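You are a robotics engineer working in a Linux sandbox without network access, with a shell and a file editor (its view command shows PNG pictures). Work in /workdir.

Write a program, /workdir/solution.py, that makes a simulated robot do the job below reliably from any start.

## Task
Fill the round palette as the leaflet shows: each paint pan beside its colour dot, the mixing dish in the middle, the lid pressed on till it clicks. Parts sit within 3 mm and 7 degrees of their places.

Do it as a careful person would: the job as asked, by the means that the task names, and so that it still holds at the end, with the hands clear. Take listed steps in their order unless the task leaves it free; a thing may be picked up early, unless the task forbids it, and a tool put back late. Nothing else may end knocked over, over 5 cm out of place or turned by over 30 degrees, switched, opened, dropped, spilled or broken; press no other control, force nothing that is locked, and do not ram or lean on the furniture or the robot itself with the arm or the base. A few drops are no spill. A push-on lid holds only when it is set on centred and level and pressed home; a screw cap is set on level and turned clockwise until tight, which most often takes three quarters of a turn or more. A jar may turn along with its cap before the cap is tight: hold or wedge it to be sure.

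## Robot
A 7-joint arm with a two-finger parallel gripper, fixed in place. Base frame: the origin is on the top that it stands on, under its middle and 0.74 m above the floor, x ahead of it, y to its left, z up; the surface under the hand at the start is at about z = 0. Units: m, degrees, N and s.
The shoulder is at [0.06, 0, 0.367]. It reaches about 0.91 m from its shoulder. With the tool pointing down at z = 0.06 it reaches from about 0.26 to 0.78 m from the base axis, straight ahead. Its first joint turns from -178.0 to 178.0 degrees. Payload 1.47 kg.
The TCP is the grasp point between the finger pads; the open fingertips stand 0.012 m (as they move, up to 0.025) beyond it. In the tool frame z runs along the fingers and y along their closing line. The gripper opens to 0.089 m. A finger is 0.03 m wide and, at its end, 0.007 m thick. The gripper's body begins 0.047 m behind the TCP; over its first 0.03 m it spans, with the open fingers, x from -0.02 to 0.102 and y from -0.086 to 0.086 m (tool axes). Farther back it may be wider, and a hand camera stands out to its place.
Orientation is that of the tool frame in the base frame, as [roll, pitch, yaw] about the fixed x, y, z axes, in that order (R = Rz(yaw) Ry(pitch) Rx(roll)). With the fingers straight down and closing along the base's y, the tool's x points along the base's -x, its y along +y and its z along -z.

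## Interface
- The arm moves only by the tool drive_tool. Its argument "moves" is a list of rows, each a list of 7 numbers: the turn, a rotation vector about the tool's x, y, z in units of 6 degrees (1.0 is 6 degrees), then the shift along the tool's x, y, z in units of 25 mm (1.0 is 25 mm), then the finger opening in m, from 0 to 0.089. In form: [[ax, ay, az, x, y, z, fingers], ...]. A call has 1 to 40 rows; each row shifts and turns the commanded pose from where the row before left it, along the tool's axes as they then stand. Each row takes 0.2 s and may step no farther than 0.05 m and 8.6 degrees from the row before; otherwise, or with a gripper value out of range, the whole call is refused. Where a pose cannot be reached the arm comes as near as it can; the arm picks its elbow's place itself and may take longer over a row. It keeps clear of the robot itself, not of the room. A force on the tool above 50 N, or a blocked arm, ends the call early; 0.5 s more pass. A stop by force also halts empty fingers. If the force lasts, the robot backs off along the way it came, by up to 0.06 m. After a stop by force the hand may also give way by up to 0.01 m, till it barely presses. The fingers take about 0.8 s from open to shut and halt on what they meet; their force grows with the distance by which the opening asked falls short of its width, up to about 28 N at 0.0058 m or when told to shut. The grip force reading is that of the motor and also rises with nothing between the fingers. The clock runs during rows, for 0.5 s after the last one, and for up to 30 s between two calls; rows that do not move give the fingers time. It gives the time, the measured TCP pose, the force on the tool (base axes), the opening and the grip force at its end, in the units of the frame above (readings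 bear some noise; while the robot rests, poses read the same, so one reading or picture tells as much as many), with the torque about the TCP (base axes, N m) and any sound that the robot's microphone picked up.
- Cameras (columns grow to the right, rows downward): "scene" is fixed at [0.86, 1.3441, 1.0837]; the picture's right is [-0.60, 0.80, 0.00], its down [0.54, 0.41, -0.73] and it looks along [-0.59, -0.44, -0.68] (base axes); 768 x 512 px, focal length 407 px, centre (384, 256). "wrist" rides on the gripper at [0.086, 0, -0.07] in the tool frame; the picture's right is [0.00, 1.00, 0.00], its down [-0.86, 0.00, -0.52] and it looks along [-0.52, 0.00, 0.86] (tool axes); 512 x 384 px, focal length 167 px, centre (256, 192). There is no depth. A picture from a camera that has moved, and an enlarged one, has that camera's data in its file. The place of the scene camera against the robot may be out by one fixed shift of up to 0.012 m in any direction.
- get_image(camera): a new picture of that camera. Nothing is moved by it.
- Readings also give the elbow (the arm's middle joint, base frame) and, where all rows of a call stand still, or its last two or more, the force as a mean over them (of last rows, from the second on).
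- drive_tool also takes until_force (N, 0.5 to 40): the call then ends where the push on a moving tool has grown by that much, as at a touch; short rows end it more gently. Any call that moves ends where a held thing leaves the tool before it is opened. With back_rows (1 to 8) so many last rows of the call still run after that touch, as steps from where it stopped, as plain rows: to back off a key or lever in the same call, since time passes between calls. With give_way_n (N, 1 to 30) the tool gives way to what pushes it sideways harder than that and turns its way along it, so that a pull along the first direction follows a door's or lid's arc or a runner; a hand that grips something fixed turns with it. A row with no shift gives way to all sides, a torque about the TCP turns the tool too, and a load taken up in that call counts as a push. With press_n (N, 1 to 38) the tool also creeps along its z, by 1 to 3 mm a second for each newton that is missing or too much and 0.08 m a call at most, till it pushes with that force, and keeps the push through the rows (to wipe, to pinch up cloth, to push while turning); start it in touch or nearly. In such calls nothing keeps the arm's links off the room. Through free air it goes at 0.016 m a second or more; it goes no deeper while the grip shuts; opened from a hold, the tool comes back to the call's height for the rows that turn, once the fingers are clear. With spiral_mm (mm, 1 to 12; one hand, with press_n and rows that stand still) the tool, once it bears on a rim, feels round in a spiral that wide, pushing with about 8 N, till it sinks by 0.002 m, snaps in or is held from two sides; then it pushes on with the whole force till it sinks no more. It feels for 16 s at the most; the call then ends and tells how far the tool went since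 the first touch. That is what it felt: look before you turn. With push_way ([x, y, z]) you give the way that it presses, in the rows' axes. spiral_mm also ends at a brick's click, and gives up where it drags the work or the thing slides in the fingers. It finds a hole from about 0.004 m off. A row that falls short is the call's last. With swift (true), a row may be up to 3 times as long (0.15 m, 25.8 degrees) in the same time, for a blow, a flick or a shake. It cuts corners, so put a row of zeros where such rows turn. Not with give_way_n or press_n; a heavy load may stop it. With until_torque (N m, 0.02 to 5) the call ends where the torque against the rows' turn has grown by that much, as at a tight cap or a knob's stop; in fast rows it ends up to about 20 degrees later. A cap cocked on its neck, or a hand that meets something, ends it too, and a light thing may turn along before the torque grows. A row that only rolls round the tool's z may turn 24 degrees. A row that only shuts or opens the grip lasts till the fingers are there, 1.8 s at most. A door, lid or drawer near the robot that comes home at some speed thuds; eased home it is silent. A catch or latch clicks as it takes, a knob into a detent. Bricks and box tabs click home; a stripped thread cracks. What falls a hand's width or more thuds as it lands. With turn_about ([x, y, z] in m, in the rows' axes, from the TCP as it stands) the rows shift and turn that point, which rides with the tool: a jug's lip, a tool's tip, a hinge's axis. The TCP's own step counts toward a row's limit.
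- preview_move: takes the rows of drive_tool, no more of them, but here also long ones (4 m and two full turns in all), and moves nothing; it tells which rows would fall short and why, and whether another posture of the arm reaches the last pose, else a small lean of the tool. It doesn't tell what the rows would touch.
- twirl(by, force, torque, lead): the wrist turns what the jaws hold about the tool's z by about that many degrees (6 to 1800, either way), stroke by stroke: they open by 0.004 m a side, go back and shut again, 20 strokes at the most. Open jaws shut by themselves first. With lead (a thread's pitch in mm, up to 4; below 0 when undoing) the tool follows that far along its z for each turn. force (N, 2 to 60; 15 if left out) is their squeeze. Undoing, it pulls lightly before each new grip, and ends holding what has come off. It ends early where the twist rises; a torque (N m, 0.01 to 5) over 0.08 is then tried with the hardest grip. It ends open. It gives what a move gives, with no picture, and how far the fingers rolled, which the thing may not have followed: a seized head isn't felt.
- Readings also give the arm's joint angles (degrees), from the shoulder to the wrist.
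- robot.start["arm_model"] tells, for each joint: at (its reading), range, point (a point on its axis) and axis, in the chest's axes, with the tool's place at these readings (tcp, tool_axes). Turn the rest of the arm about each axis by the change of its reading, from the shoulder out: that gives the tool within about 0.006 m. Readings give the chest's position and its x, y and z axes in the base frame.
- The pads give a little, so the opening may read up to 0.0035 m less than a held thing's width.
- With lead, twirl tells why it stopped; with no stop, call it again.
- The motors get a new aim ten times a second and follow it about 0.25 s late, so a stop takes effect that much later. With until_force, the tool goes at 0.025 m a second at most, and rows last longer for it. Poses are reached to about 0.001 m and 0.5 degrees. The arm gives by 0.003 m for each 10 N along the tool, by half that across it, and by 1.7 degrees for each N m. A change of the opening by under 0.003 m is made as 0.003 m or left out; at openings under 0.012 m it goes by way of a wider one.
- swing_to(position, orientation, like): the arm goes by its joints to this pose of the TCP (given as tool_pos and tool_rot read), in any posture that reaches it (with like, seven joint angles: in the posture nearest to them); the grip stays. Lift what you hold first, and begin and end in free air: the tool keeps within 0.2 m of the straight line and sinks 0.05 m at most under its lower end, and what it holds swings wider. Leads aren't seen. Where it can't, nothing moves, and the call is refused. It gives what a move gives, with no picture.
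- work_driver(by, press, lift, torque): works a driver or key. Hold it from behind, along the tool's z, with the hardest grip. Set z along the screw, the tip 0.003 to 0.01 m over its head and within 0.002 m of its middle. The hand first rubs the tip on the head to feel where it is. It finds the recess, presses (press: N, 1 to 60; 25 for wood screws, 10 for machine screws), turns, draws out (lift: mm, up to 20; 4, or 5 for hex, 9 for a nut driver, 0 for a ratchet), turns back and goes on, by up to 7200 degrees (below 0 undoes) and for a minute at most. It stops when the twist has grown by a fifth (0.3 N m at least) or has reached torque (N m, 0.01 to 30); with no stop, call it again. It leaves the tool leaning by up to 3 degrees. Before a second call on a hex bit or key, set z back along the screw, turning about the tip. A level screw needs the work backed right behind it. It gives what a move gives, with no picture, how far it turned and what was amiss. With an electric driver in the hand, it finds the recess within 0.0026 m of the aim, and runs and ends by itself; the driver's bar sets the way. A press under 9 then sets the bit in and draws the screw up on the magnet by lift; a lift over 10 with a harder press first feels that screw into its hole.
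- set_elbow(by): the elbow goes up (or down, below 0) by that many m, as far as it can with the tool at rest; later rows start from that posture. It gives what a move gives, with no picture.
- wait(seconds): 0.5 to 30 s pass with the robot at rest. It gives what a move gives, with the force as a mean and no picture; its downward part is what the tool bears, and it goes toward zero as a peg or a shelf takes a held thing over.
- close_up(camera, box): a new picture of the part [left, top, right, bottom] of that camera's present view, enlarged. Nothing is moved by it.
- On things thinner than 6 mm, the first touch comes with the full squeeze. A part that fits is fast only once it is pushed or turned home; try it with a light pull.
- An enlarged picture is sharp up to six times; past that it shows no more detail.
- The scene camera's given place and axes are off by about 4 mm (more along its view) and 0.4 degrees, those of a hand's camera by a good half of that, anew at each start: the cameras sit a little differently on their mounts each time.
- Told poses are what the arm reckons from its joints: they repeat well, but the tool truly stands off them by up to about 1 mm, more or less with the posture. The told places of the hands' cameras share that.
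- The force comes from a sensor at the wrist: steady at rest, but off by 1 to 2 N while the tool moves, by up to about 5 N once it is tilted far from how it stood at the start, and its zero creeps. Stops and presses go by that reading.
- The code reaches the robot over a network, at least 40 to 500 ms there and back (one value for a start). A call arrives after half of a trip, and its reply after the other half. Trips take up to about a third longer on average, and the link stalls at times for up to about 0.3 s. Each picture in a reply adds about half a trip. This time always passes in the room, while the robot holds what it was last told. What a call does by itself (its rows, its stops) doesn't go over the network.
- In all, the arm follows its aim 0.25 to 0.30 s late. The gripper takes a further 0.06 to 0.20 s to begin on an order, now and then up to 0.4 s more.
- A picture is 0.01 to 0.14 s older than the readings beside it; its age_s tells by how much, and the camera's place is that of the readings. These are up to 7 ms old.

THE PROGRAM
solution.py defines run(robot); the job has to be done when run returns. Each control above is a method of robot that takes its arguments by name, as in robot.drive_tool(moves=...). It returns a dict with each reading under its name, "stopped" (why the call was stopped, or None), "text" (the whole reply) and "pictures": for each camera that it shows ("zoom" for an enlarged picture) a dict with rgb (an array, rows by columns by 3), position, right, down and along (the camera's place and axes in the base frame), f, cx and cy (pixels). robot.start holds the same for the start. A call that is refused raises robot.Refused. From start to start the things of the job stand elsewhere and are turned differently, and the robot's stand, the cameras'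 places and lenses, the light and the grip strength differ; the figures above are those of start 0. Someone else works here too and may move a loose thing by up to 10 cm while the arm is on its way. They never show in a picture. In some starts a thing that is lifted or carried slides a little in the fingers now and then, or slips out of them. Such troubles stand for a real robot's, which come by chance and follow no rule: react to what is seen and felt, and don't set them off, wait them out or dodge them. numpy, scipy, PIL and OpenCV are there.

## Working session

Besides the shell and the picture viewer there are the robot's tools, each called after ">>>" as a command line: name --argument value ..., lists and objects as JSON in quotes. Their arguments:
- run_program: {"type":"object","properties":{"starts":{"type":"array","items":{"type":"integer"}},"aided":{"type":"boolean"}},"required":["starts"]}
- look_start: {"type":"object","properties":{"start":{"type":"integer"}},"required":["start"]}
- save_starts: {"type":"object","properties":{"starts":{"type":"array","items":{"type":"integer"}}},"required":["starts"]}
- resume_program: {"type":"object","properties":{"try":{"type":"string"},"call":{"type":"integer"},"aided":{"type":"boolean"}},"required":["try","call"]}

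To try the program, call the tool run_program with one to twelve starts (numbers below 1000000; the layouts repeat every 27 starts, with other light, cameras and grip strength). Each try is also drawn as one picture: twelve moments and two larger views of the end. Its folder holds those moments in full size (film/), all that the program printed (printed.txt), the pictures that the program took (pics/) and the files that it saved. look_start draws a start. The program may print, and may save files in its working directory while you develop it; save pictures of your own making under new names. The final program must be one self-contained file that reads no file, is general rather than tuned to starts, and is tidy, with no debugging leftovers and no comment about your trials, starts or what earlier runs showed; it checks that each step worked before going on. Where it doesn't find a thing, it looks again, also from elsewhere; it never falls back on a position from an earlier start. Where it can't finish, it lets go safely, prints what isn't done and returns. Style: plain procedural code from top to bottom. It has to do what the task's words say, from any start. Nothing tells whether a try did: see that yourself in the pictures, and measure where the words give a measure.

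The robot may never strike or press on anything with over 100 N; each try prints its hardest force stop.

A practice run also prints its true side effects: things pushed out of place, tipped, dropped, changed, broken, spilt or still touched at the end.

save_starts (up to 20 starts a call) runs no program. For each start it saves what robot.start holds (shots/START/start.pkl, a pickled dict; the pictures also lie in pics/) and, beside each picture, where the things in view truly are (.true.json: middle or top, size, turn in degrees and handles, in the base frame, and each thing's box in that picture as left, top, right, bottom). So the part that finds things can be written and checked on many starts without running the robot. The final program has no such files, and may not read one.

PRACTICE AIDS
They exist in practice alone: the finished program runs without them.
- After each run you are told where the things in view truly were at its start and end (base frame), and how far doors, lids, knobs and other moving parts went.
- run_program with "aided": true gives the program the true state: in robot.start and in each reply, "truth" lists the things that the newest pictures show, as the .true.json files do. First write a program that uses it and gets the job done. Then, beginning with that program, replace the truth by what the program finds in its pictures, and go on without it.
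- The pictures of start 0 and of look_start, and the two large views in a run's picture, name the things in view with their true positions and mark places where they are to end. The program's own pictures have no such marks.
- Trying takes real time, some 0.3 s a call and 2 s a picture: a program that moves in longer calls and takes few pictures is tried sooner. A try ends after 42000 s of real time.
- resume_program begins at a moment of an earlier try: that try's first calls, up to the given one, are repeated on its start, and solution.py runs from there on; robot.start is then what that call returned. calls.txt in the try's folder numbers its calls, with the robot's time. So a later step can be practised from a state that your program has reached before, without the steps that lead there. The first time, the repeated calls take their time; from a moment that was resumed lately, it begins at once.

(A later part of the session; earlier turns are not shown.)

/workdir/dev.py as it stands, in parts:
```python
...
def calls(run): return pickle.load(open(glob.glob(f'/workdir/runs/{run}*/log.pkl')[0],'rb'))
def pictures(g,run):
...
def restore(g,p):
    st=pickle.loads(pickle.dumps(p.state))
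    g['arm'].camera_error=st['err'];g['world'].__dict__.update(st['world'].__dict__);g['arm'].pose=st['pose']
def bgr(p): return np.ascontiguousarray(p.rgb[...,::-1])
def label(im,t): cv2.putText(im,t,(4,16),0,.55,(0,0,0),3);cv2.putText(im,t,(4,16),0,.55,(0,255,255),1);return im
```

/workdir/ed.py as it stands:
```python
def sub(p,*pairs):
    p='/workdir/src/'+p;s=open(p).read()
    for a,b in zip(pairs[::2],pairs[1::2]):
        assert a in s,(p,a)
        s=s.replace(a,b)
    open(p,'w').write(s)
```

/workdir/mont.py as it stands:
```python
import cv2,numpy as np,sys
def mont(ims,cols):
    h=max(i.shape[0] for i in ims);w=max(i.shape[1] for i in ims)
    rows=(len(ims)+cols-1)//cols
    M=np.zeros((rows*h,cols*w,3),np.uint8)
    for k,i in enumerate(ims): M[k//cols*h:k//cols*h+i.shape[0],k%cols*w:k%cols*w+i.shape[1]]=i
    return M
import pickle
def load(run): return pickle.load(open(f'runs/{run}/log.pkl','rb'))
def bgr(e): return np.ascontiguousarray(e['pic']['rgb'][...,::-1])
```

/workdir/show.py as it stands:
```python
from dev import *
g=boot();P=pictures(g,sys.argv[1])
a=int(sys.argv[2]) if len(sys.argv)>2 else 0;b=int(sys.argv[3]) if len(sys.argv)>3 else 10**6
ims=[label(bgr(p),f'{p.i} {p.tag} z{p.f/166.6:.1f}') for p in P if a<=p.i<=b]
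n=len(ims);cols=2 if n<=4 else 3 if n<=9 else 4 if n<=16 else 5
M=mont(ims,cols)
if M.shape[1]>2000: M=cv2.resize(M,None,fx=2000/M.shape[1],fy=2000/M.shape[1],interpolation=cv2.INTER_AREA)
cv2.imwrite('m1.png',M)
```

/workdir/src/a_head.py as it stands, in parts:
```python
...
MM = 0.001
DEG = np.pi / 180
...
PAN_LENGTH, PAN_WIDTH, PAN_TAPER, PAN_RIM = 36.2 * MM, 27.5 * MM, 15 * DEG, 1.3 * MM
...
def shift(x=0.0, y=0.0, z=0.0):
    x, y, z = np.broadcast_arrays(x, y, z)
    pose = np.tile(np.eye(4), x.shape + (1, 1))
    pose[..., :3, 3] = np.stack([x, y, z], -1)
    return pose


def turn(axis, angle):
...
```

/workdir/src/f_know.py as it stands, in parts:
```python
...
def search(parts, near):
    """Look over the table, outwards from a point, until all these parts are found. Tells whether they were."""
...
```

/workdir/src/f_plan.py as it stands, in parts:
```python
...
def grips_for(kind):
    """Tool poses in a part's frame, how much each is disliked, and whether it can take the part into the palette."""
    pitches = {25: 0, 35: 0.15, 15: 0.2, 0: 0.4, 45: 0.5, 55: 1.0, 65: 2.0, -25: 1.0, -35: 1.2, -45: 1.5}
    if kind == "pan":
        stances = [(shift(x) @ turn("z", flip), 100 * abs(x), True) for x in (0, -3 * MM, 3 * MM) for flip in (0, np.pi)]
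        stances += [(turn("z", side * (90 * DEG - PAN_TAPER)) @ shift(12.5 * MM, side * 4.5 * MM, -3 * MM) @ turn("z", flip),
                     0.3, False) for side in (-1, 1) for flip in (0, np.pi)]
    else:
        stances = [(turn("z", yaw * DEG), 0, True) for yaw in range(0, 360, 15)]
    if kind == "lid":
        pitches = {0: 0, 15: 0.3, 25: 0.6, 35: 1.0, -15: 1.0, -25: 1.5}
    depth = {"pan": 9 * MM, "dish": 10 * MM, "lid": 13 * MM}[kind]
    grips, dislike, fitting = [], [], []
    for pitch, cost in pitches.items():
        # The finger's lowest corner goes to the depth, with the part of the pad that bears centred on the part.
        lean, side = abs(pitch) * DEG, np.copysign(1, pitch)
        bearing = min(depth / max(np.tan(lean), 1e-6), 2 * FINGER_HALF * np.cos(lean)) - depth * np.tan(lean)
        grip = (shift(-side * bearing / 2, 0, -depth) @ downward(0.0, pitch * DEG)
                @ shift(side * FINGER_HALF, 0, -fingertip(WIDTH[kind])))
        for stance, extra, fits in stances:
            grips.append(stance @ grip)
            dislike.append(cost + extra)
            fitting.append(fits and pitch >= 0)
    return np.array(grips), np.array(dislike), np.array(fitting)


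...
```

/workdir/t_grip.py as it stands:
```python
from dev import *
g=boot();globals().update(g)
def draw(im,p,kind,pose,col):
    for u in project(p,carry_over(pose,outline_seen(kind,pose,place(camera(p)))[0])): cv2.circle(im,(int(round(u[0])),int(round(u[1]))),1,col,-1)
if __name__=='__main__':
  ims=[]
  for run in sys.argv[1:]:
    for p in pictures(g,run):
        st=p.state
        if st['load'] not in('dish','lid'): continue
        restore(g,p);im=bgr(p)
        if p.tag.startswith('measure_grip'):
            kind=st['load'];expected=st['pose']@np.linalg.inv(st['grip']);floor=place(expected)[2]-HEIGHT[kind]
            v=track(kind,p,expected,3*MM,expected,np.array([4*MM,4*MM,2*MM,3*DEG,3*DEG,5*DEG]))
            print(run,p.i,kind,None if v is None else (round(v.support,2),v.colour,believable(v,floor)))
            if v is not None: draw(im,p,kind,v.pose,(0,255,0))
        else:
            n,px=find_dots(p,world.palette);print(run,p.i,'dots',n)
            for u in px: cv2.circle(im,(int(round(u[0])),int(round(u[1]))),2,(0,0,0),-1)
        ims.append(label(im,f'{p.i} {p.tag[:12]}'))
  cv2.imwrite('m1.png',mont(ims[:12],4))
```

```bash
cd /workdir && cat > an.py <<'E'
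import sys,glob,re
"anomalies in notes: an.py RUN [from to]"
f=glob.glob(f'/workdir/runs/{sys.argv[1]}*/notes.txt')
for fn in sorted(f):
    L=open(fn).read().splitlines();print('==',fn.split('/')[-2])
    if len(sys.argv)>2:
        for l in L:
            if int(sys.argv[2])<=int(l.split()[0])<=int(sys.argv[3]): print(l[:200])
        continue
    plan=None;last=None
    for l in L:
        w=l.split()
        if w[2]=='plan_fetch': plan=l
        bad=('TROUBLE' in l or 'REFUSED' in l or ('!!' in l and 'press<' not in l) or ' NO ' in l or 'NONE' in l or (w[2] in('come_to','measure_grip','lower','search') and w[3]=='False') or w[2] in('locate_palette','make_room') or (w[2]=='inspect' and '[]' not in l) or (w[2]=='in_place' and w[4]=='False' and 'fits True' in (plan or '')) or (w[2]=='press' and 'snap' not in l))
        if w[2]=='measure_grip':
            v=[abs(float(x)) for x in re.search(r'\[(.*?)\]',l).group(1).split()]
            bad=bad or max(v[:3])>2.5 or max(v[3:])>3
        if bad:
            key=' '.join(w[2:])
            if key==last: continue
            last=key
            if plan and plan!=l: print('  ',plan[:130])
            print(l[:190]);plan=plan if w[2]=='x' else (None if plan else None)
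E
python3 an.py 015_start50; python3 an.py 015_start47
```

```text
== 015_start50
     40   73.4 plan_fetch yellow at [0.414 0.142 0.026] pitch 15 cost 0.3 fits True along False skew False
  51  100.0 measure_grip True change [-0.5  0.5  0.6  1.9  5.2 -0.5] err [2.1 0.3 0.9] tilt 5.6/0 yaw -0.1
  52  100.0 locate_palette True moved [ 1.2  0.4  0.   0.   0.  -0. ]
  55  108.1 lower False off [ 0.7  0.3  4.2  0.3 -0.3 -0.3] F [0.2, 0.4, 0.2] stop
     67  127.1 plan_fetch orange at [ 0.137 -0.129  0.031] pitch -35 cost 1.8 fits False along True skew False
  71  135.3 come_to False err [0.8 0.3 0.4] tilt 0.0/0 yaw -0.8
     71  135.3 plan_fetch orange at [ 0.137 -0.129  0.027] pitch 25 cost 1.7 fits False along True skew False
  78  147.8 come_to TROUBLE it is not where it was
    127  254.9 plan_fetch red at [0.53 0.14 0.03] pitch 0 cost 0.7 fits True along False skew False
 139  279.4 locate_palette True moved [-0.5  1.2  0.   0.   0.   0. ]
 142  287.3 lower False off [-0.5  0.7  4.8  0.2 -0.1  0.1] F [-0.1, 0.4, 0.9] stop
    154  306.0 plan_fetch pink at [0.518 0.281 0.03 ] pitch 25 cost 0.2 fits True along False skew False
 166  331.3 locate_palette True moved [-0.1 -2.   0.   0.   0.   0. ]
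    173  343.9 plan_fetch purple at [ 0.158 -0.047  0.026] pitch 55 cost 3.0 fits False along True skew False
 183  362.9 take TROUBLE the fingers do not close on it
    184  365.2 plan_fetch purple at [ 0.155 -0.049  0.026] pitch 45 cost 3.5 fits False along True skew True
 187  368.6 come_to False err [-1.6 -0.4 -0.5] tilt 0.0/0 yaw -0.2
    188  372.0 plan_fetch purple at [ 0.15  -0.052  0.026] pitch 55 cost 4.0 fits False along True skew True
 197  393.2 take TROUBLE the fingers do not close on it
    254  517.1 plan_fetch purple at [ 0.13  -0.068  0.027] pitch 55 cost 4.8 fits False along True skew True
 260  531.5 come_to TROUBLE it is not where it was
    297  603.6 plan_fetch purple at [ 0.125 -0.073  0.026] pitch 65 cost 6.2 fits False along True skew False
 309  633.0 take TROUBLE the fingers do not close on it
    310  636.2 plan_fetch purple at [ 0.127 -0.073  0.027] pitch 55 cost 6.1 fits False along True skew True
 314  639.5 come_to TROUBLE it is not where it was
    353  714.7 plan_fetch purple at [ 0.124 -0.077  0.03 ] pitch 65 cost 8.4 fits False along True skew True
 364  744.4 take TROUBLE the fingers do not close on it
    365  746.6 plan_fetch blue at [ 0.552 -0.032  0.031] pitch 15 cost 0.3 fits True along False skew False
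 376  767.1 in_place blue False [  67.3 -227.5  -12.    -0.    -0.    70.1] err [  5.8 -53.8  -0.3] tilt 0.0/0 yaw -0.4
    376  767.1 plan_fetch blue at [ 0.553 -0.03   0.026] pitch 15 cost 0.3 fits True along False skew False
 379  773.9 come_to False err [ 0.3 -1.3 -0.5] tilt 0.0/0 yaw -0.9
    379  773.9 plan_fetch blue at [0.547 0.023 0.026] pitch 15 cost 0.3 fits True along False skew False
 391  798.4 locate_palette True moved [1.1 1.  0.  0.  0.  0. ]
    398  810.9 plan_fetch teal at [0.453 0.221 0.026] pitch 15 cost 0.5 fits True along False skew False
 411  846.0 measure_grip True change [-0.4 -1.2  3.2 -0.5 -2.2 -1. ] err [ 1.4 -0.4  3.9] tilt 2.3/1 yaw -0.7
    419  858.6 plan_fetch green at [ 0.092 -0.177  0.026] pitch -25 cost 1.4 fits False along False skew False
 420  861.8 come_to TROUBLE there is no clear way for the hand
    420  861.8 plan_fetch green at [ 0.092 -0.177  0.026] pitch 25 cost 1.6 fits False along False skew False
 430  878.9 in_reach NO would fall short: row 9, 10, 11 (row 9: joint 7 at its end (1 is at the shoulder); short by 0.019 m and 14.0 degrees; another posture of the arm reaches the last pose
 430  878.9 take TROUBLE the arm would fall short
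    431  882.5 plan_fetch green at [ 0.089 -0.176  0.026] pitch -45 cost 1.9 fits False along False skew False
 443  908.8 measure_grip False change [ 0.  0.  0.  0. -0.  0.] err [-0.   0.1  1.8] tilt 0.2/0 yaw 0.1
    449  922.4 plan_fetch green at [0.438 0.16  0.026] pitch 0 cost 0.7 fits True along False skew False
 462  944.8 locate_palette True moved [-1.9  0.4  0.   0.   0.  -0.1]
    469  957.1 plan_fetch gold at [0.508 0.076 0.026] pitch 25 cost 0.1 fits True along False skew False
 481  980.3 locate_palette True moved [ 0.8 -1.3  0.   0.   0.   0.1]
    527 1067.8 plan_fetch black at [0.685 0.049 0.026] pitch 25 cost 0.2 fits True along False skew False
 539 1092.3 locate_palette True moved [2.1 2.1 0.  0.  0.  0.1]
 547 1108.2 inspect TROUBLE the camera cannot get a view
== 015_start47
     79  128.6 plan_fetch red at [ 0.595 -0.301  0.021] pitch 15 cost 0.4 fits True along False skew False
  92  156.0 measure_grip True change [ 1.6 -0.4 -2.6  0.4 -2.8 -0.2] err [-0.4  0.9  0.1] tilt 2.7/3 yaw -0.2
    100  168.5 plan_fetch pink at [ 0.689 -0.137  0.026] pitch 25 cost 0.1 fits True along False skew False
 120  202.4 in_place purple False [  87.6  101.7  -10.6    0.    -0.  -124.8] err [-0.7  0.6  0.4] tilt 0.0/0 yaw 0.0
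    120  202.4 plan_fetch purple at [ 0.234 -0.141  0.027] pitch 15 cost 0.8 fits True along False skew False
 139  237.2 in_place blue False [  97.8 -200.2  -10.1    0.     0.   -68.3] err [-0.4 -0.   0.8] tilt 0.0/0 yaw -0.5
    139  237.2 plan_fetch blue at [ 0.485 -0.372  0.027] pitch 25 cost 0.0 fits True along False skew False
 159  271.2 in_place blue False [-0.9 -0.9 -2.6 -0.   0.1  0.1] err [-0.6  0.7 -2.7] tilt 0.1/0 yaw -0.0
    159  271.2 plan_fetch blue at [ 0.299 -0.247  0.035] pitch 25 cost 0.9 fits True along False skew False
 181  306.7 in_place teal False [ 245.    46.5  -10.5    0.    -0.  -168. ] err [-0.1 -0.   0.4] tilt 0.0/0 yaw -0.2
    181  306.7 plan_fetch teal at [ 0.575 -0.193  0.027] pitch 15 cost 0.3 fits True along False skew False
 193  332.0 measure_grip True change [ 0.7 -0.1 -0.9 -3.  -7.2 -1.4] err [ 1.5 -0.9  0.3] tilt 7.6/0 yaw -1.3
 197  339.1 lower False off [ 0.3 -0.7  5.7 -0.2  0.  -0.2] F [-0.3, 0.6, 0.4] stop
 201  344.2 measure_grip True change [-0.2  0.6 -1.   2.5  6.7  1.1] err [ 0.4 -0.2 -0.2] tilt 7.2/8 yaw -0.6
    209  355.0 plan_fetch green at [ 0.04  -0.187  0.027] pitch 25 cost 1.0 fits False along False skew False
 221  377.2 !! carry<deliver stopped in row 7: the held thing left the tool; the commanded pose is now the measured one None
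 221  379.2 deliver TROUBLE it has slipped out of the fingers
    225  384.4 plan_fetch green at [ 0.103 -0.212  0.026] pitch 15 cost 1.6 fits True along False skew False
 236  409.5 measure_grip True change [ 0.   0.4  0.4  2.9 -5.4  0.3] err [1.3 0.1 0.4] tilt 5.8/0 yaw -0.1
 240  416.2 lower False off [-0.  -0.2  5.6 -0.1  0.2 -0. ] F [-0.4, 0.2, 0.4] stop
 244  421.5 measure_grip True change [-0.7 -0.5 -0.4 -1.9  6.6 -0.4] err [-0.3 -0.1  0. ] tilt 6.9/6 yaw -0.4
    250  432.7 plan_fetch green at [ 0.46  -0.179  0.026] pitch 25 cost 0.2 fits True along False skew False
 262  452.6 !! carry<deliver stopped in row 16: the held thing left the tool; the commanded pose is now the measured one thud
 262  456.4 deliver TROUBLE it has slipped out of the fingers
    265  460.0 plan_fetch green at [ 0.471 -0.321  0.026] pitch 25 cost 0.5 fits True along False skew False
 284  492.1 in_place green False [-0.3 -0.7 -2.3 -0.3  0.4  0.2] err [-1.5  1.1 -2.4] tilt 0.5/0 yaw 0.1
    284  492.1 plan_fetch green at [ 0.359 -0.247  0.035] pitch 25 cost 0.9 fits True along False skew False
 304  523.3 in_place gold False [  59.7  115.2  -10.5    0.     0.  -114.9] err [-0.5  0.1  0.4] tilt 0.0/0 yaw -0.1
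    324  558.7 plan_fetch brown at [ 0.744 -0.402  0.017] pitch 25 cost 0.6 fits True along False skew False
 345  594.2 in_place grey False [  82.6 -421.7  -10.8   -0.    -0.   -68. ] err [-0.3  1.   0.1] tilt 0.0/0 yaw -0.2
    345  594.2 plan_fetch grey at [-0.025 -0.187  0.027] pitch 25 cost 1.0 fits False along False skew False
 358  617.4 take TROUBLE the fingers do not close on it
    376  653.1 plan_fetch grey at [ 0.48  -0.18   0.026] pitch 25 cost 0.1 fits True along False skew False
 395  684.4 in_place black False [-164.7  128.3  -11.5   -0.    -0.    77.4] err [-0.5 -0.1 -0.6] tilt 0.0/0 yaw 0.3
    420  726.1 plan_fetch dish at [ 0.662 -0.416  0.031] pitch 25 cost 0.0 fits True along False skew False
 446  769.8 in_place lid False [-257.   -32.1  -11.8    0.1   -0.     0. ] err [-0.4  0.6 -0.4] tilt 0.1/0
    446  769.8 plan_fetch lid at [ 0.075 -0.342  0.057] pitch 0 cost 0.0 fits True along False skew False
 457  792.5 measure_grip True change [ 0.7  0.8 -2.9 -0.3  0.1  0. ] err [-0.1  0.6 -0.5] tilt 0.5/0
```

```bash
cd /workdir && python3 an.py 015_start36 | cut -c1-170 | head -70; python3 an.py 015_start43 | grep -v "in_place.* False \[ *-\?[0-9]\{2,\}" | cut -c1-170 | head -60
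```

```text
== 015_start36
     62   99.3 plan_fetch orange at [ 0.256 -0.043  0.021] pitch 25 cost 0.8 fits True along False skew False
  73  117.2 measure_grip True change [-0.8  0.4 -3.3 -4.4  2.3 -0.5] err [ 0.8  0.3 -1.7] tilt 4.8/6 yaw -0.5
     81  128.2 plan_fetch red at [0.631 0.209 0.026] pitch 25 cost 0.0 fits True along False skew False
 101  168.1 in_place red False [ 0.2  0.6 -2.5 -0.4  0.  -0.1] err [ 0.5  0.9 -3.4] tilt 0.4/0 yaw -0.2
    101  168.1 plan_fetch red at [ 0.429 -0.034  0.034] pitch 15 cost 1.1 fits True along False skew False
 115  190.9 measure_grip True change [ 1.9 -0.7 -3.9  0.4 -3.2  0.1] err [ 0.4  1.5 -0.7] tilt 3.3/3 yaw -0.1
    123  201.9 plan_fetch pink at [0.669 0.386 0.017] pitch 35 cost 0.2 fits True along False skew False
 143  237.0 in_place pink False [ 0.7 -0.7 -2.3 -0.2 -0.3 -0.1] err [ 0.   2.1 -3.2] tilt 0.3/0 yaw -0.1
    166  274.9 plan_fetch purple at [0.243 0.215 0.017] pitch 15 cost 0.8 fits True along False skew False
 178  304.3 measure_grip True change [ 0.5 -0.  -4.6  0.1  3.9 -0.4] err [ 0.5  0.  -1. ] tilt 3.7/4 yaw -0.4
    186  315.2 plan_fetch blue at [0.621 0.052 0.027] pitch 25 cost 0.1 fits True along False skew False
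 208  353.7 in_place blue False [ 0.2 -0.6 -2.4  0.1  0.1 -0. ] err [ 0.8  0.7 -3.2] tilt 0.2/0 yaw -0.1
    208  353.7 plan_fetch blue at [0.388 0.038 0.034] pitch 25 cost 0.8 fits True along False skew False
 209  355.7 come_to TROUBLE there is no clear way for the hand
    218  366.7 plan_fetch blue at [0.388 0.038 0.034] pitch 35 cost 4.7 fits True along False skew False
 219  367.9 in_place teal False [ 278.3   34.6  -10.9    0.    -0.  -141.7] err [ 1.2  1.  -0.8] tilt 0.0/0 yaw 0.2
    219  367.9 plan_fetch teal at [0.575 0.285 0.026] pitch 25 cost 0.2 fits True along False skew False
 220  369.2 come_to TROUBLE there is no clear way for the hand
    220  369.2 plan_fetch teal at [0.575 0.285 0.026] pitch 15 cost 0.5 fits True along False skew False
 221  371.8 in_place teal False [ 278.3   34.6  -10.9    0.    -0.  -141.7] err [ 1.2  1.  -0.8] tilt 0.0/0 yaw 0.2
    221  371.8 plan_fetch teal at [0.575 0.285 0.026] pitch 0 cost 0.7 fits True along False skew False
 222  373.5 come_to TROUBLE there is no clear way for the hand
    222  373.5 plan_fetch teal at [0.575 0.285 0.026] pitch 0 cost 1.5 fits True along False skew False
 223  376.5 in_place teal False [ 278.3   34.6  -10.9    0.    -0.  -141.7] err [ 1.2  1.  -0.8] tilt 0.0/0 yaw 0.2
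    223  376.5 plan_fetch teal at [0.575 0.285 0.026] pitch 35 cost 0.2 fits False along False skew False
 224  380.1 come_to TROUBLE there is no clear way for the hand
    224  380.1 plan_fetch teal at [0.575 0.285 0.026] pitch 15 cost 2.5 fits True along False skew False
 225  383.0 in_place teal False [ 278.3   34.6  -10.9    0.    -0.  -141.7] err [ 1.2  1.  -0.8] tilt 0.0/0 yaw 0.2
    225  383.0 plan_fetch teal at [0.575 0.285 0.026] pitch 25 cost 0.3 fits False along False skew False
 226  386.5 come_to TROUBLE there is no clear way for the hand
 231  404.0 plan_fetch green at [ 0.686 -0.323  0.021] NONE
 231  404.0 make_room TROUBLE the camera cannot get a view
 231  404.0 plan_fetch green at [ 0.686 -0.323  0.021] NONE
 231  404.0 make_room TROUBLE the camera cannot get a view
 231  404.0 plan_fetch green at [ 0.686 -0.323  0.021] NONE
 231  404.0 make_room TROUBLE the camera cannot get a view
 231  404.0 plan_fetch green at [ 0.686 -0.323  0.021] NONE
 231  404.0 make_room TROUBLE the camera cannot get a view
 231  404.0 plan_fetch green at [ 0.686 -0.323  0.021] NONE
 231  404.0 make_room TROUBLE the camera cannot get a view
 231  404.0 plan_fetch green at [ 0.686 -0.323  0.021] NONE
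 231  404.0 make_room TROUBLE the camera cannot get a view
 231  404.0 plan_fetch green at [ 0.686 -0.323  0.021] NONE
 231  404.0 make_room TROUBLE the camera cannot get a view
 231  404.0 plan_fetch green at [ 0.686 -0.323  0.021] NONE
 231  404.0 make_room TROUBLE the camera cannot get a view
 231  404.0 plan_fetch green at [ 0.686 -0.323  0.021] NONE
 231  404.0 make_room TROUBLE the camera cannot get a view
 231  404.0 plan_fetch green at [ 0.686 -0.323  0.021] NONE
 231  404.0 make_room TROUBLE the camera cannot get a view
 231  404.0 plan_fetch green at [ 0.686 -0.323  0.021] NONE
 231  404.0 make_room TROUBLE the camera cannot get a view
 231  404.0 plan_fetch green at [ 0.686 -0.323  0.021] NONE
 231  404.0 make_room TROUBLE the camera cannot get a view
    231  404.0 plan_fetch gold at [0.55  0.128 0.026] pitch 0 cost 0.4 fits True along False skew False
 232  409.0 come_to TROUBLE there is no clear way for the hand
    232  409.0 plan_fetch gold at [0.55  0.128 0.026] pitch 0 cost 0.4 fits True along False skew False
 233  410.2 in_place gold False [ 74.3  71.  -10.2   0.    0.  -14.2] err [ 1.7  0.4 -0.1] tilt 0.0/0 yaw -0.3
    233  410.2 plan_fetch gold at [0.55  0.128 0.026] pitch 25 cost 0.0 fits True along False skew False
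 234  411.4 come_to TROUBLE there is no clear way for the hand
    234  411.4 plan_fetch gold at [0.55  0.128 0.026] pitch 15 cost 1.1 fits True along False skew False
 235  413.6 in_place gold False [ 74.3  71.  -10.2   0.    0.  -14.2] err [ 1.7  0.4 -0.1] tilt 0.0/0 yaw -0.3
    235  413.6 plan_fetch gold at [0.55  0.128 0.026] pitch 45 cost 1.2 fits True along False skew False
 236  415.2 come_to TROUBLE there is no clear way for the hand
    236  415.2 plan_fetch gold at [0.55  0.128 0.026] pitch 45 cost 0.6 fits True along False skew False
 237  416.4 in_place gold False [ 74.3  71.  -10.2   0.    0.  -14.2] err [ 1.7  0.4 -0.1] tilt 0.0/0 yaw -0.3
    237  416.4 plan_fetch gold at [0.55  0.128 0.026] pitch 15 cost 2.5 fits True along False skew False
 238  418.4 come_to TROUBLE there is no clear way for the hand
    238  418.4 plan_fetch gold at [0.55  0.128 0.026] pitch 65 cost 2.5 fits True along False skew False
== 015_start43
     41   66.8 plan_fetch yellow at [ 0.507 -0.212  0.026] pitch 25 cost 0.0 fits True along False skew False
  61  105.3 in_place yellow False [-0.1  0.3 -2.8  0.3  0.1  0.1] err [ 0.8 -0.6 -3.6] tilt 0.3/0 yaw 0.0
     82  139.9 plan_fetch orange at [ 0.143 -0.19   0.017] pitch 15 cost 1.3 fits True along False skew False
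    102  177.2 plan_fetch red at [ 0.576 -0.279  0.027] pitch 25 cost 0.3 fits True along False skew False
 121  209.2 in_place red False [ 0.4 -0.6 -2.4 -0.6  0.4 -0.1] err [-0.5  0.2 -3.2] tilt 0.7/0 yaw -0.2
    161  274.8 plan_fetch purple at [ 0.215 -0.136  0.017] pitch 15 cost 1.4 fits True along False skew False
 181  318.1 in_place purple False [-0.5  0.5 -2.6 -0.1 -0.4  0.3] err [ 0.2 -0.3 -3.4] tilt 0.4/0 yaw 0.1
    181  318.1 plan_fetch purple at [ 0.279 -0.268  0.034] pitch 25 cost 0.9 fits True along False skew False
    202  351.0 plan_fetch blue at [ 0.531 -0.371  0.026] pitch 25 cost 0.2 fits True along False skew False
 222  385.6 in_place blue False [ 0.6  0.4 -3.   0.7  0.9  0.3] err [ 0.4  0.8 -3.8] tilt 1.1/0 yaw 0.1
    222  385.6 plan_fetch blue at [ 0.302 -0.246  0.034] pitch 15 cost 1.6 fits True along False skew False
 242  420.0 in_place blue False [-0.5  0.  -2.9  0.4 -0.4 -0.1] err [-0.9 -1.5 -3.7] tilt 0.5/0 yaw -0.3
    242  420.0 plan_fetch blue at [ 0.301 -0.248  0.034] pitch 25 cost 1.1 fits True along False skew False
 262  453.8 in_place blue False [ 0.6 -0.3 -2.8  0.6  1.1 -0.1] err [ 0.9 -0.3 -3.5] tilt 1.3/0 yaw -0.3
    262  453.8 plan_fetch blue at [ 0.302 -0.247  0.034] pitch 25 cost 1.4 fits True along False skew False
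 273  471.3 measure_grip True change [ 0.6  0.5 -2.  -3.1 -2.6 -0.3] err [ 0.7  0.2 -1.6] tilt 3.8/5 yaw 0.5
    281  482.2 plan_fetch blue at [ 0.301 -0.247  0.034] pitch 25 cost 1.3 fits True along False skew False
 301  517.3 in_place blue False [-0.3 -0.  -2.9  0.2 -0.6 -0.2] err [ 0.2 -0.1 -3.7] tilt 0.6/0 yaw -0.3
    301  517.3 plan_fetch blue at [ 0.301 -0.247  0.034] pitch 25 cost 1.0 fits True along False skew False
 321  552.2 in_place blue False [ 1.3 -0.6 -3.   0.5  0.6  0. ] err [ 0.7  0.1 -3.8] tilt 0.8/0 yaw -0.2
    321  552.2 plan_fetch blue at [ 0.303 -0.247  0.034] pitch 15 cost 1.7 fits True along False skew False
 341  587.1 in_place blue False [-0.6 -0.2 -2.8  0.2 -0.4 -0. ] err [-0.9 -0.2 -3.6] tilt 0.5/0 yaw -0.2
    341  587.1 plan_fetch blue at [ 0.301 -0.247  0.034] pitch 25 cost 1.0 fits True along False skew False
 361  621.3 in_place blue False [ 0.6 -0.3 -2.6  0.8  1.1 -0.1] err [ 1.  -0.2 -3.3] tilt 1.4/0 yaw -0.3
    361  621.3 plan_fetch blue at [ 0.302 -0.247  0.034] pitch 25 cost 1.1 fits True along False skew False
 380  649.6 in_place blue False [ 1.3 -0.2 -2.9 -0.1  0.8 -0. ] err [ 0.5  0.3 -3.7] tilt 0.8/0 yaw -0.2
    380  649.6 plan_fetch blue at [ 0.303 -0.247  0.034] pitch 25 cost 1.1 fits True along False skew False
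 399  677.7 in_place blue False [ 0.7 -0.6 -2.7  0.6  1.   0.3] err [ 1.1 -0.4 -3.4] tilt 1.2/0 yaw 0.1
    399  677.7 plan_fetch blue at [ 0.302 -0.247  0.034] pitch 25 cost 1.1 fits True along False skew False
 418  706.4 in_place blue False [ 1.4  0.1 -3.3 -0.1  0.6  0.1] err [ 0.5 -0.5 -4. ] tilt 0.6/0 yaw -0.1
    418  706.4 plan_fetch blue at [ 0.303 -0.246  0.033] pitch 25 cost 1.3 fits True along False skew False
 438  741.0 in_place blue False [-0.1  0.1 -2.6  0.6 -0.9 -0.1] err [-0.3 -1.2 -3.3] tilt 1.0/0 yaw -0.3
    438  741.0 plan_fetch teal at [ 0.576 -0.194  0.026] pitch 15 cost 0.3 fits True along False skew False
 449  765.1 measure_grip True change [ 2.7  0.4 -2.9 -3.4 -7.2 -1.4] err [ 2.8 -0.8 -1.3] tilt 8.0/0 yaw -1.0
 457  776.6 plan_fetch teal at [ 0.332 -0.239  0.033] NONE
    463  786.8 plan_fetch teal at [ 0.331 -0.239  0.037] pitch 25 cost 0.4 fits True along False skew False
 463  786.8 make_room done
    481  823.3 plan_fetch green at [ 0.461 -0.179  0.026] pitch 25 cost 0.1 fits True along False skew False
    520  895.6 plan_fetch brown at [ 0.71  -0.268  0.026] pitch 25 cost 0.0 fits True along False skew False
 540  929.4 in_place brown False [ 0.4 -0.4 -2.6 -0.   0.3  0. ] err [ 0.2 -0.5 -3.4] tilt 0.3/0 yaw -0.2
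    561  961.5 plan_fetch grey at [-0.025 -0.188  0.026] pitch 25 cost 1.0 fits False along False skew False
 571  982.8 take TROUBLE the fingers do not close on it
 626 1077.0 plan_fetch grey at [ 0.378 -0.324  0.032] NONE
    630 1085.8 plan_fetch grey at [ 0.382 -0.328  0.038] pitch 25 cost 0.1 fits True along False skew False
 630 1085.8 make_room done
    630 1085.8 plan_fetch black at [ 0.595 -0.476  0.024] pitch 25 cost 2.0 fits False along False skew True
 642 1109.7 measure_grip True change [-0.1 -0.4 -1.7  2.   8.9 -0.7] err [-0.1 -0.4 -0.8] tilt 8.9/10 yaw 0.4
    648 1121.9 plan_fetch black at [ 0.481 -0.18   0.026] pitch 35 cost 0.2 fits True along False skew False
 675 1163.9 inspect unseated ['blue']
    680 1171.0 plan_fetch dish at [ 0.612 -0.377  0.031] pitch 25 cost 0.0 fits True along False skew False
 704 1213.4 inspect unseated ['blue', 'teal']
 704 1213.4 plan_fetch blue at [ 0.296 -0.268  0.062] NONE
    708 1219.8 plan_fetch blue at [ 0.302 -0.246  0.037] pitch 25 cost 1.4 fits True along False skew False
 708 1219.8 make_room done
```

```bash
cd /workdir && python3 - <<'E'
from dev import *
for run in ['015_start50','015_start47','015_start36','015_start43']:
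    L=calls(run)
    for i,e in enumerate(L):
        if e['tag'].startswith('set_fingers<take') and e['kw']['moves'][0][6]<.03:
            r=e['r'];pitch=round(np.degrees(np.arcsin(-np.sin(np.radians(r['tool_rot'][1])))))
            if abs(r['opening']-.0359)>.0003 and e['kw']['moves'][0][6]>.02: print(run,i,r['tool_pos'],r['tool_rot'],r['opening'],r['grasp_force'],r['wrist_force'])
E
python3 show.py 015_start50 173 200
```

```text
015_start50 99 [0.145, -0.1455, 0.0449] [-179.9, 25.0, -80.6] 0.0356 22.6 [0.2, 0.4, 0.6]
015_start50 182 [0.1691, -0.0652, 0.0412] [-179.8, -55.0, 142.8] 0.0267 0.0 [0.7, 0.6, -0.6]
015_start50 196 [0.1633, -0.0711, 0.0406] [160.1, -53.3, 160.4] 0.0267 0.5 [0.6, 0.8, -0.4]
015_start50 208 [0.1619, -0.0676, 0.0417] [-159.5, -53.3, 129.1] 0.0267 0.3 [0.7, 0.9, -0.7]
015_start50 220 [0.1565, -0.074, 0.0391] [179.7, -64.6, 148.2] 0.0267 0.3 [0.5, 0.7, -0.7]
015_start50 230 [0.152, -0.0792, 0.041] [159.8, -53.4, 166.9] 0.0267 0.1 [0.5, 0.8, -0.4]
015_start50 240 [0.1507, -0.0778, 0.0385] [-179.8, -65.0, 152.3] 0.0272 0.4 [0.6, 0.7, -0.5]
015_start50 252 [0.1481, -0.0791, 0.04] [-153.2, -62.5, 130.4] 0.0272 0.0 [0.6, 0.9, -0.9]
015_start50 308 [0.1454, -0.0858, 0.0388] [179.7, -64.8, 158.2] 0.0267 0.3 [0.5, 0.9, -0.7]
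015_start50 363 [0.1404, -0.0919, 0.0376] [153.6, -62.4, -178.1] 0.0272 0.3 [0.3, 0.4, -1.2]
015_start50 374 [0.5485, -0.027, 0.0446] [179.8, -15.1, -35.5] 0.0272 0.0 [-0.4, 0.1, -0.7]
015_start50 440 [0.0977, -0.1937, 0.0443] [-179.8, 45.1, -80.4] 0.0356 27.6 [-0.5, 0.6, -0.1]
015_start47 357 [-0.0213, -0.178, 0.0446] [179.9, -24.7, 96.9] 0.0273 0.1 [-0.6, 0.2, -0.3]
015_start36 70 [0.2578, -0.0387, 0.0478] [-173.9, -27.3, -135.2] 0.0365 23.1 [-0.4, 0.1, 0.2]
015_start36 285 [0.1237, -0.1681, 0.0436] [-163.2, 43.8, -56.9] 0.0372 26.5 [-0.5, 0.8, -0.2]
015_start36 358 [0.4266, -0.0324, 0.057] [-177.9, -25.2, -16.3] 0.0365 23.6 [-0.4, -0.2, 0.1]
015_start36 399 [0.5661, 0.2883, 0.0424] [-179.9, -24.8, -171.9] 0.0277 0.6 [-0.2, 0.4, 0.4]
015_start36 412 [0.5585, 0.2934, 0.0429] [179.8, -35.2, 10.3] 0.0274 0.0 [-0.7, 0.2, 0.0]
015_start36 559 [0.6586, 0.2922, 0.04] [-179.8, 0.1, -108.8] 0.0293 17.8 [0.5, 1.1, 1.7]
015_start36 569 [0.6536, 0.2933, 0.0389] [179.9, 0.1, 73.9] 0.0289 17.8 [-0.3, 0.8, 0.3]
015_start43 71 [0.3336, -0.3573, 0.0558] [-178.1, -26.1, 178.8] 0.0364 23.2 [-0.3, -0.2, 0.4]
015_start43 270 [0.3044, -0.2481, 0.0568] [174.9, -27.9, -147.3] 0.0364 23.6 [0.4, -0.1, 0.6]
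015_start43 388 [0.3057, -0.2438, 0.0563] [-177.0, -24.9, -151.7] 0.0364 22.8 [0.0, -0.2, 2.4]
015_start43 407 [0.307, -0.2457, 0.0559] [177.8, -26.8, -149.0] 0.0364 27.5 [-0.3, 0.1, 3.9]
015_start43 472 [0.0348, -0.2047, 0.0423] [179.9, -24.9, 54.8] 0.0356 28.0 [-0.1, 0.4, 0.7]
015_start43 570 [-0.0221, -0.1794, 0.0437] [-180.0, -25.0, 97.0] 0.0273 0.2 [0.1, 0.5, 0.3]
015_start43 580 [-0.0218, -0.2055, 0.043] [-179.9, 24.8, -111.7] 0.0356 27.0 [0.3, 0.3, 0.8]
015_start43 639 [0.6059, -0.4825, 0.0384] [-179.4, -12.7, -49.1] 0.0369 23.4 [0.4, 0.0, 0.1]
```

View /workdir/m1.png

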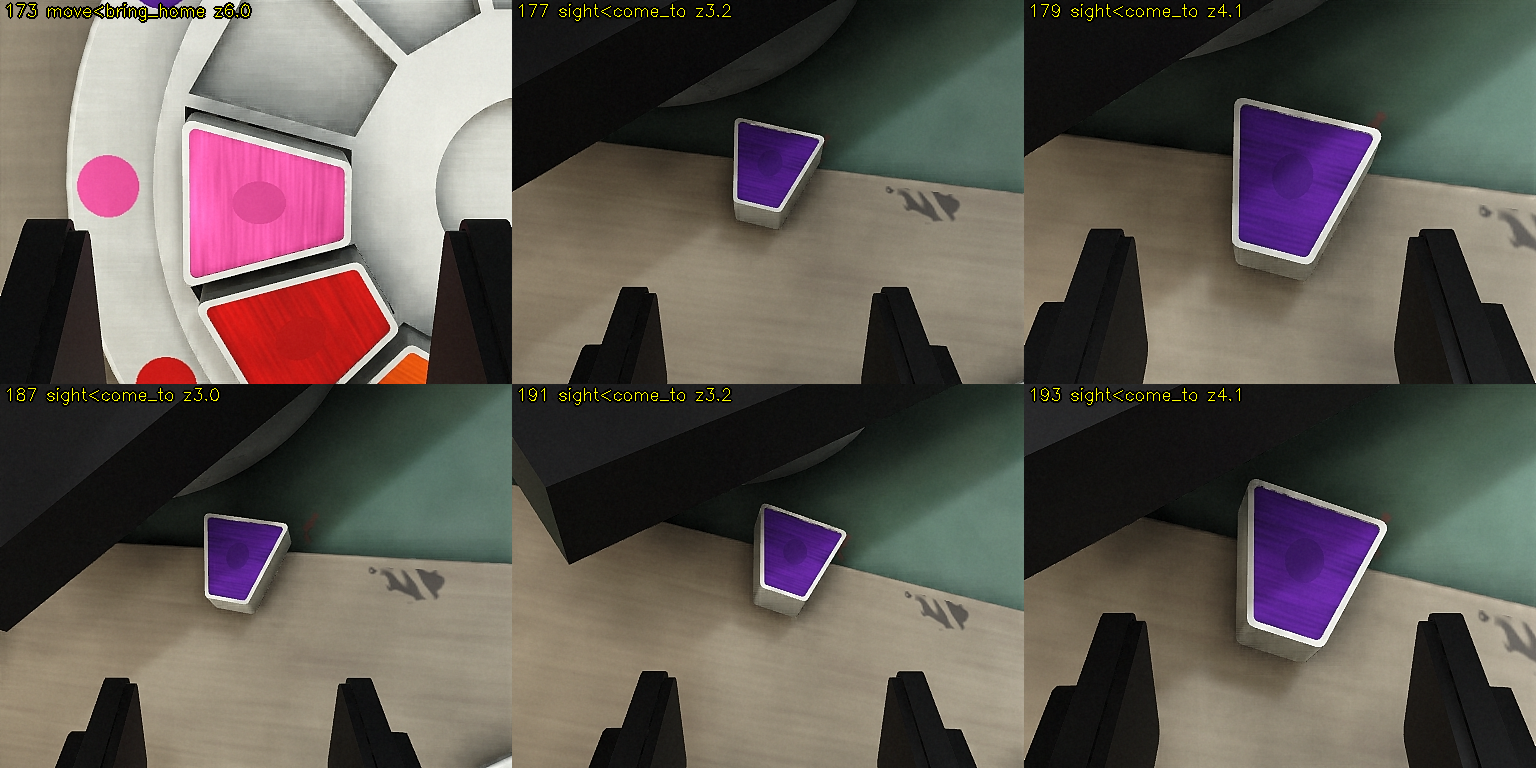

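```bash
cd /workdir && python3 - <<'E'
from ed import sub
sub('f_plan.py','turn("z", side * (90 * DEG - PAN_TAPER)) @ shift(12.5 * MM','turn("z", 90 * DEG - side * PAN_TAPER) @ shift(11 * MM')
from t_grip import *
ims=[]
for run,i in (('015_start47',193),('015_start47',236),('015_start50',51),('015_start43',449),('015_start43',222),('015_start50',77)):
    P=pictures(g,run);p=min(P,key=lambda p:abs(p.i-i));restore(g,p);st=p.state;im=cv2.resize(bgr(p),None,fx=1.3,fy=1.3,interpolation=cv2.INTER_CUBIC)
    ims.append(label(im,f'{run} {p.i} {p.tag}'))
cv2.imwrite('m1.png',mont(ims,3))
E
```

```text
(no output)
```

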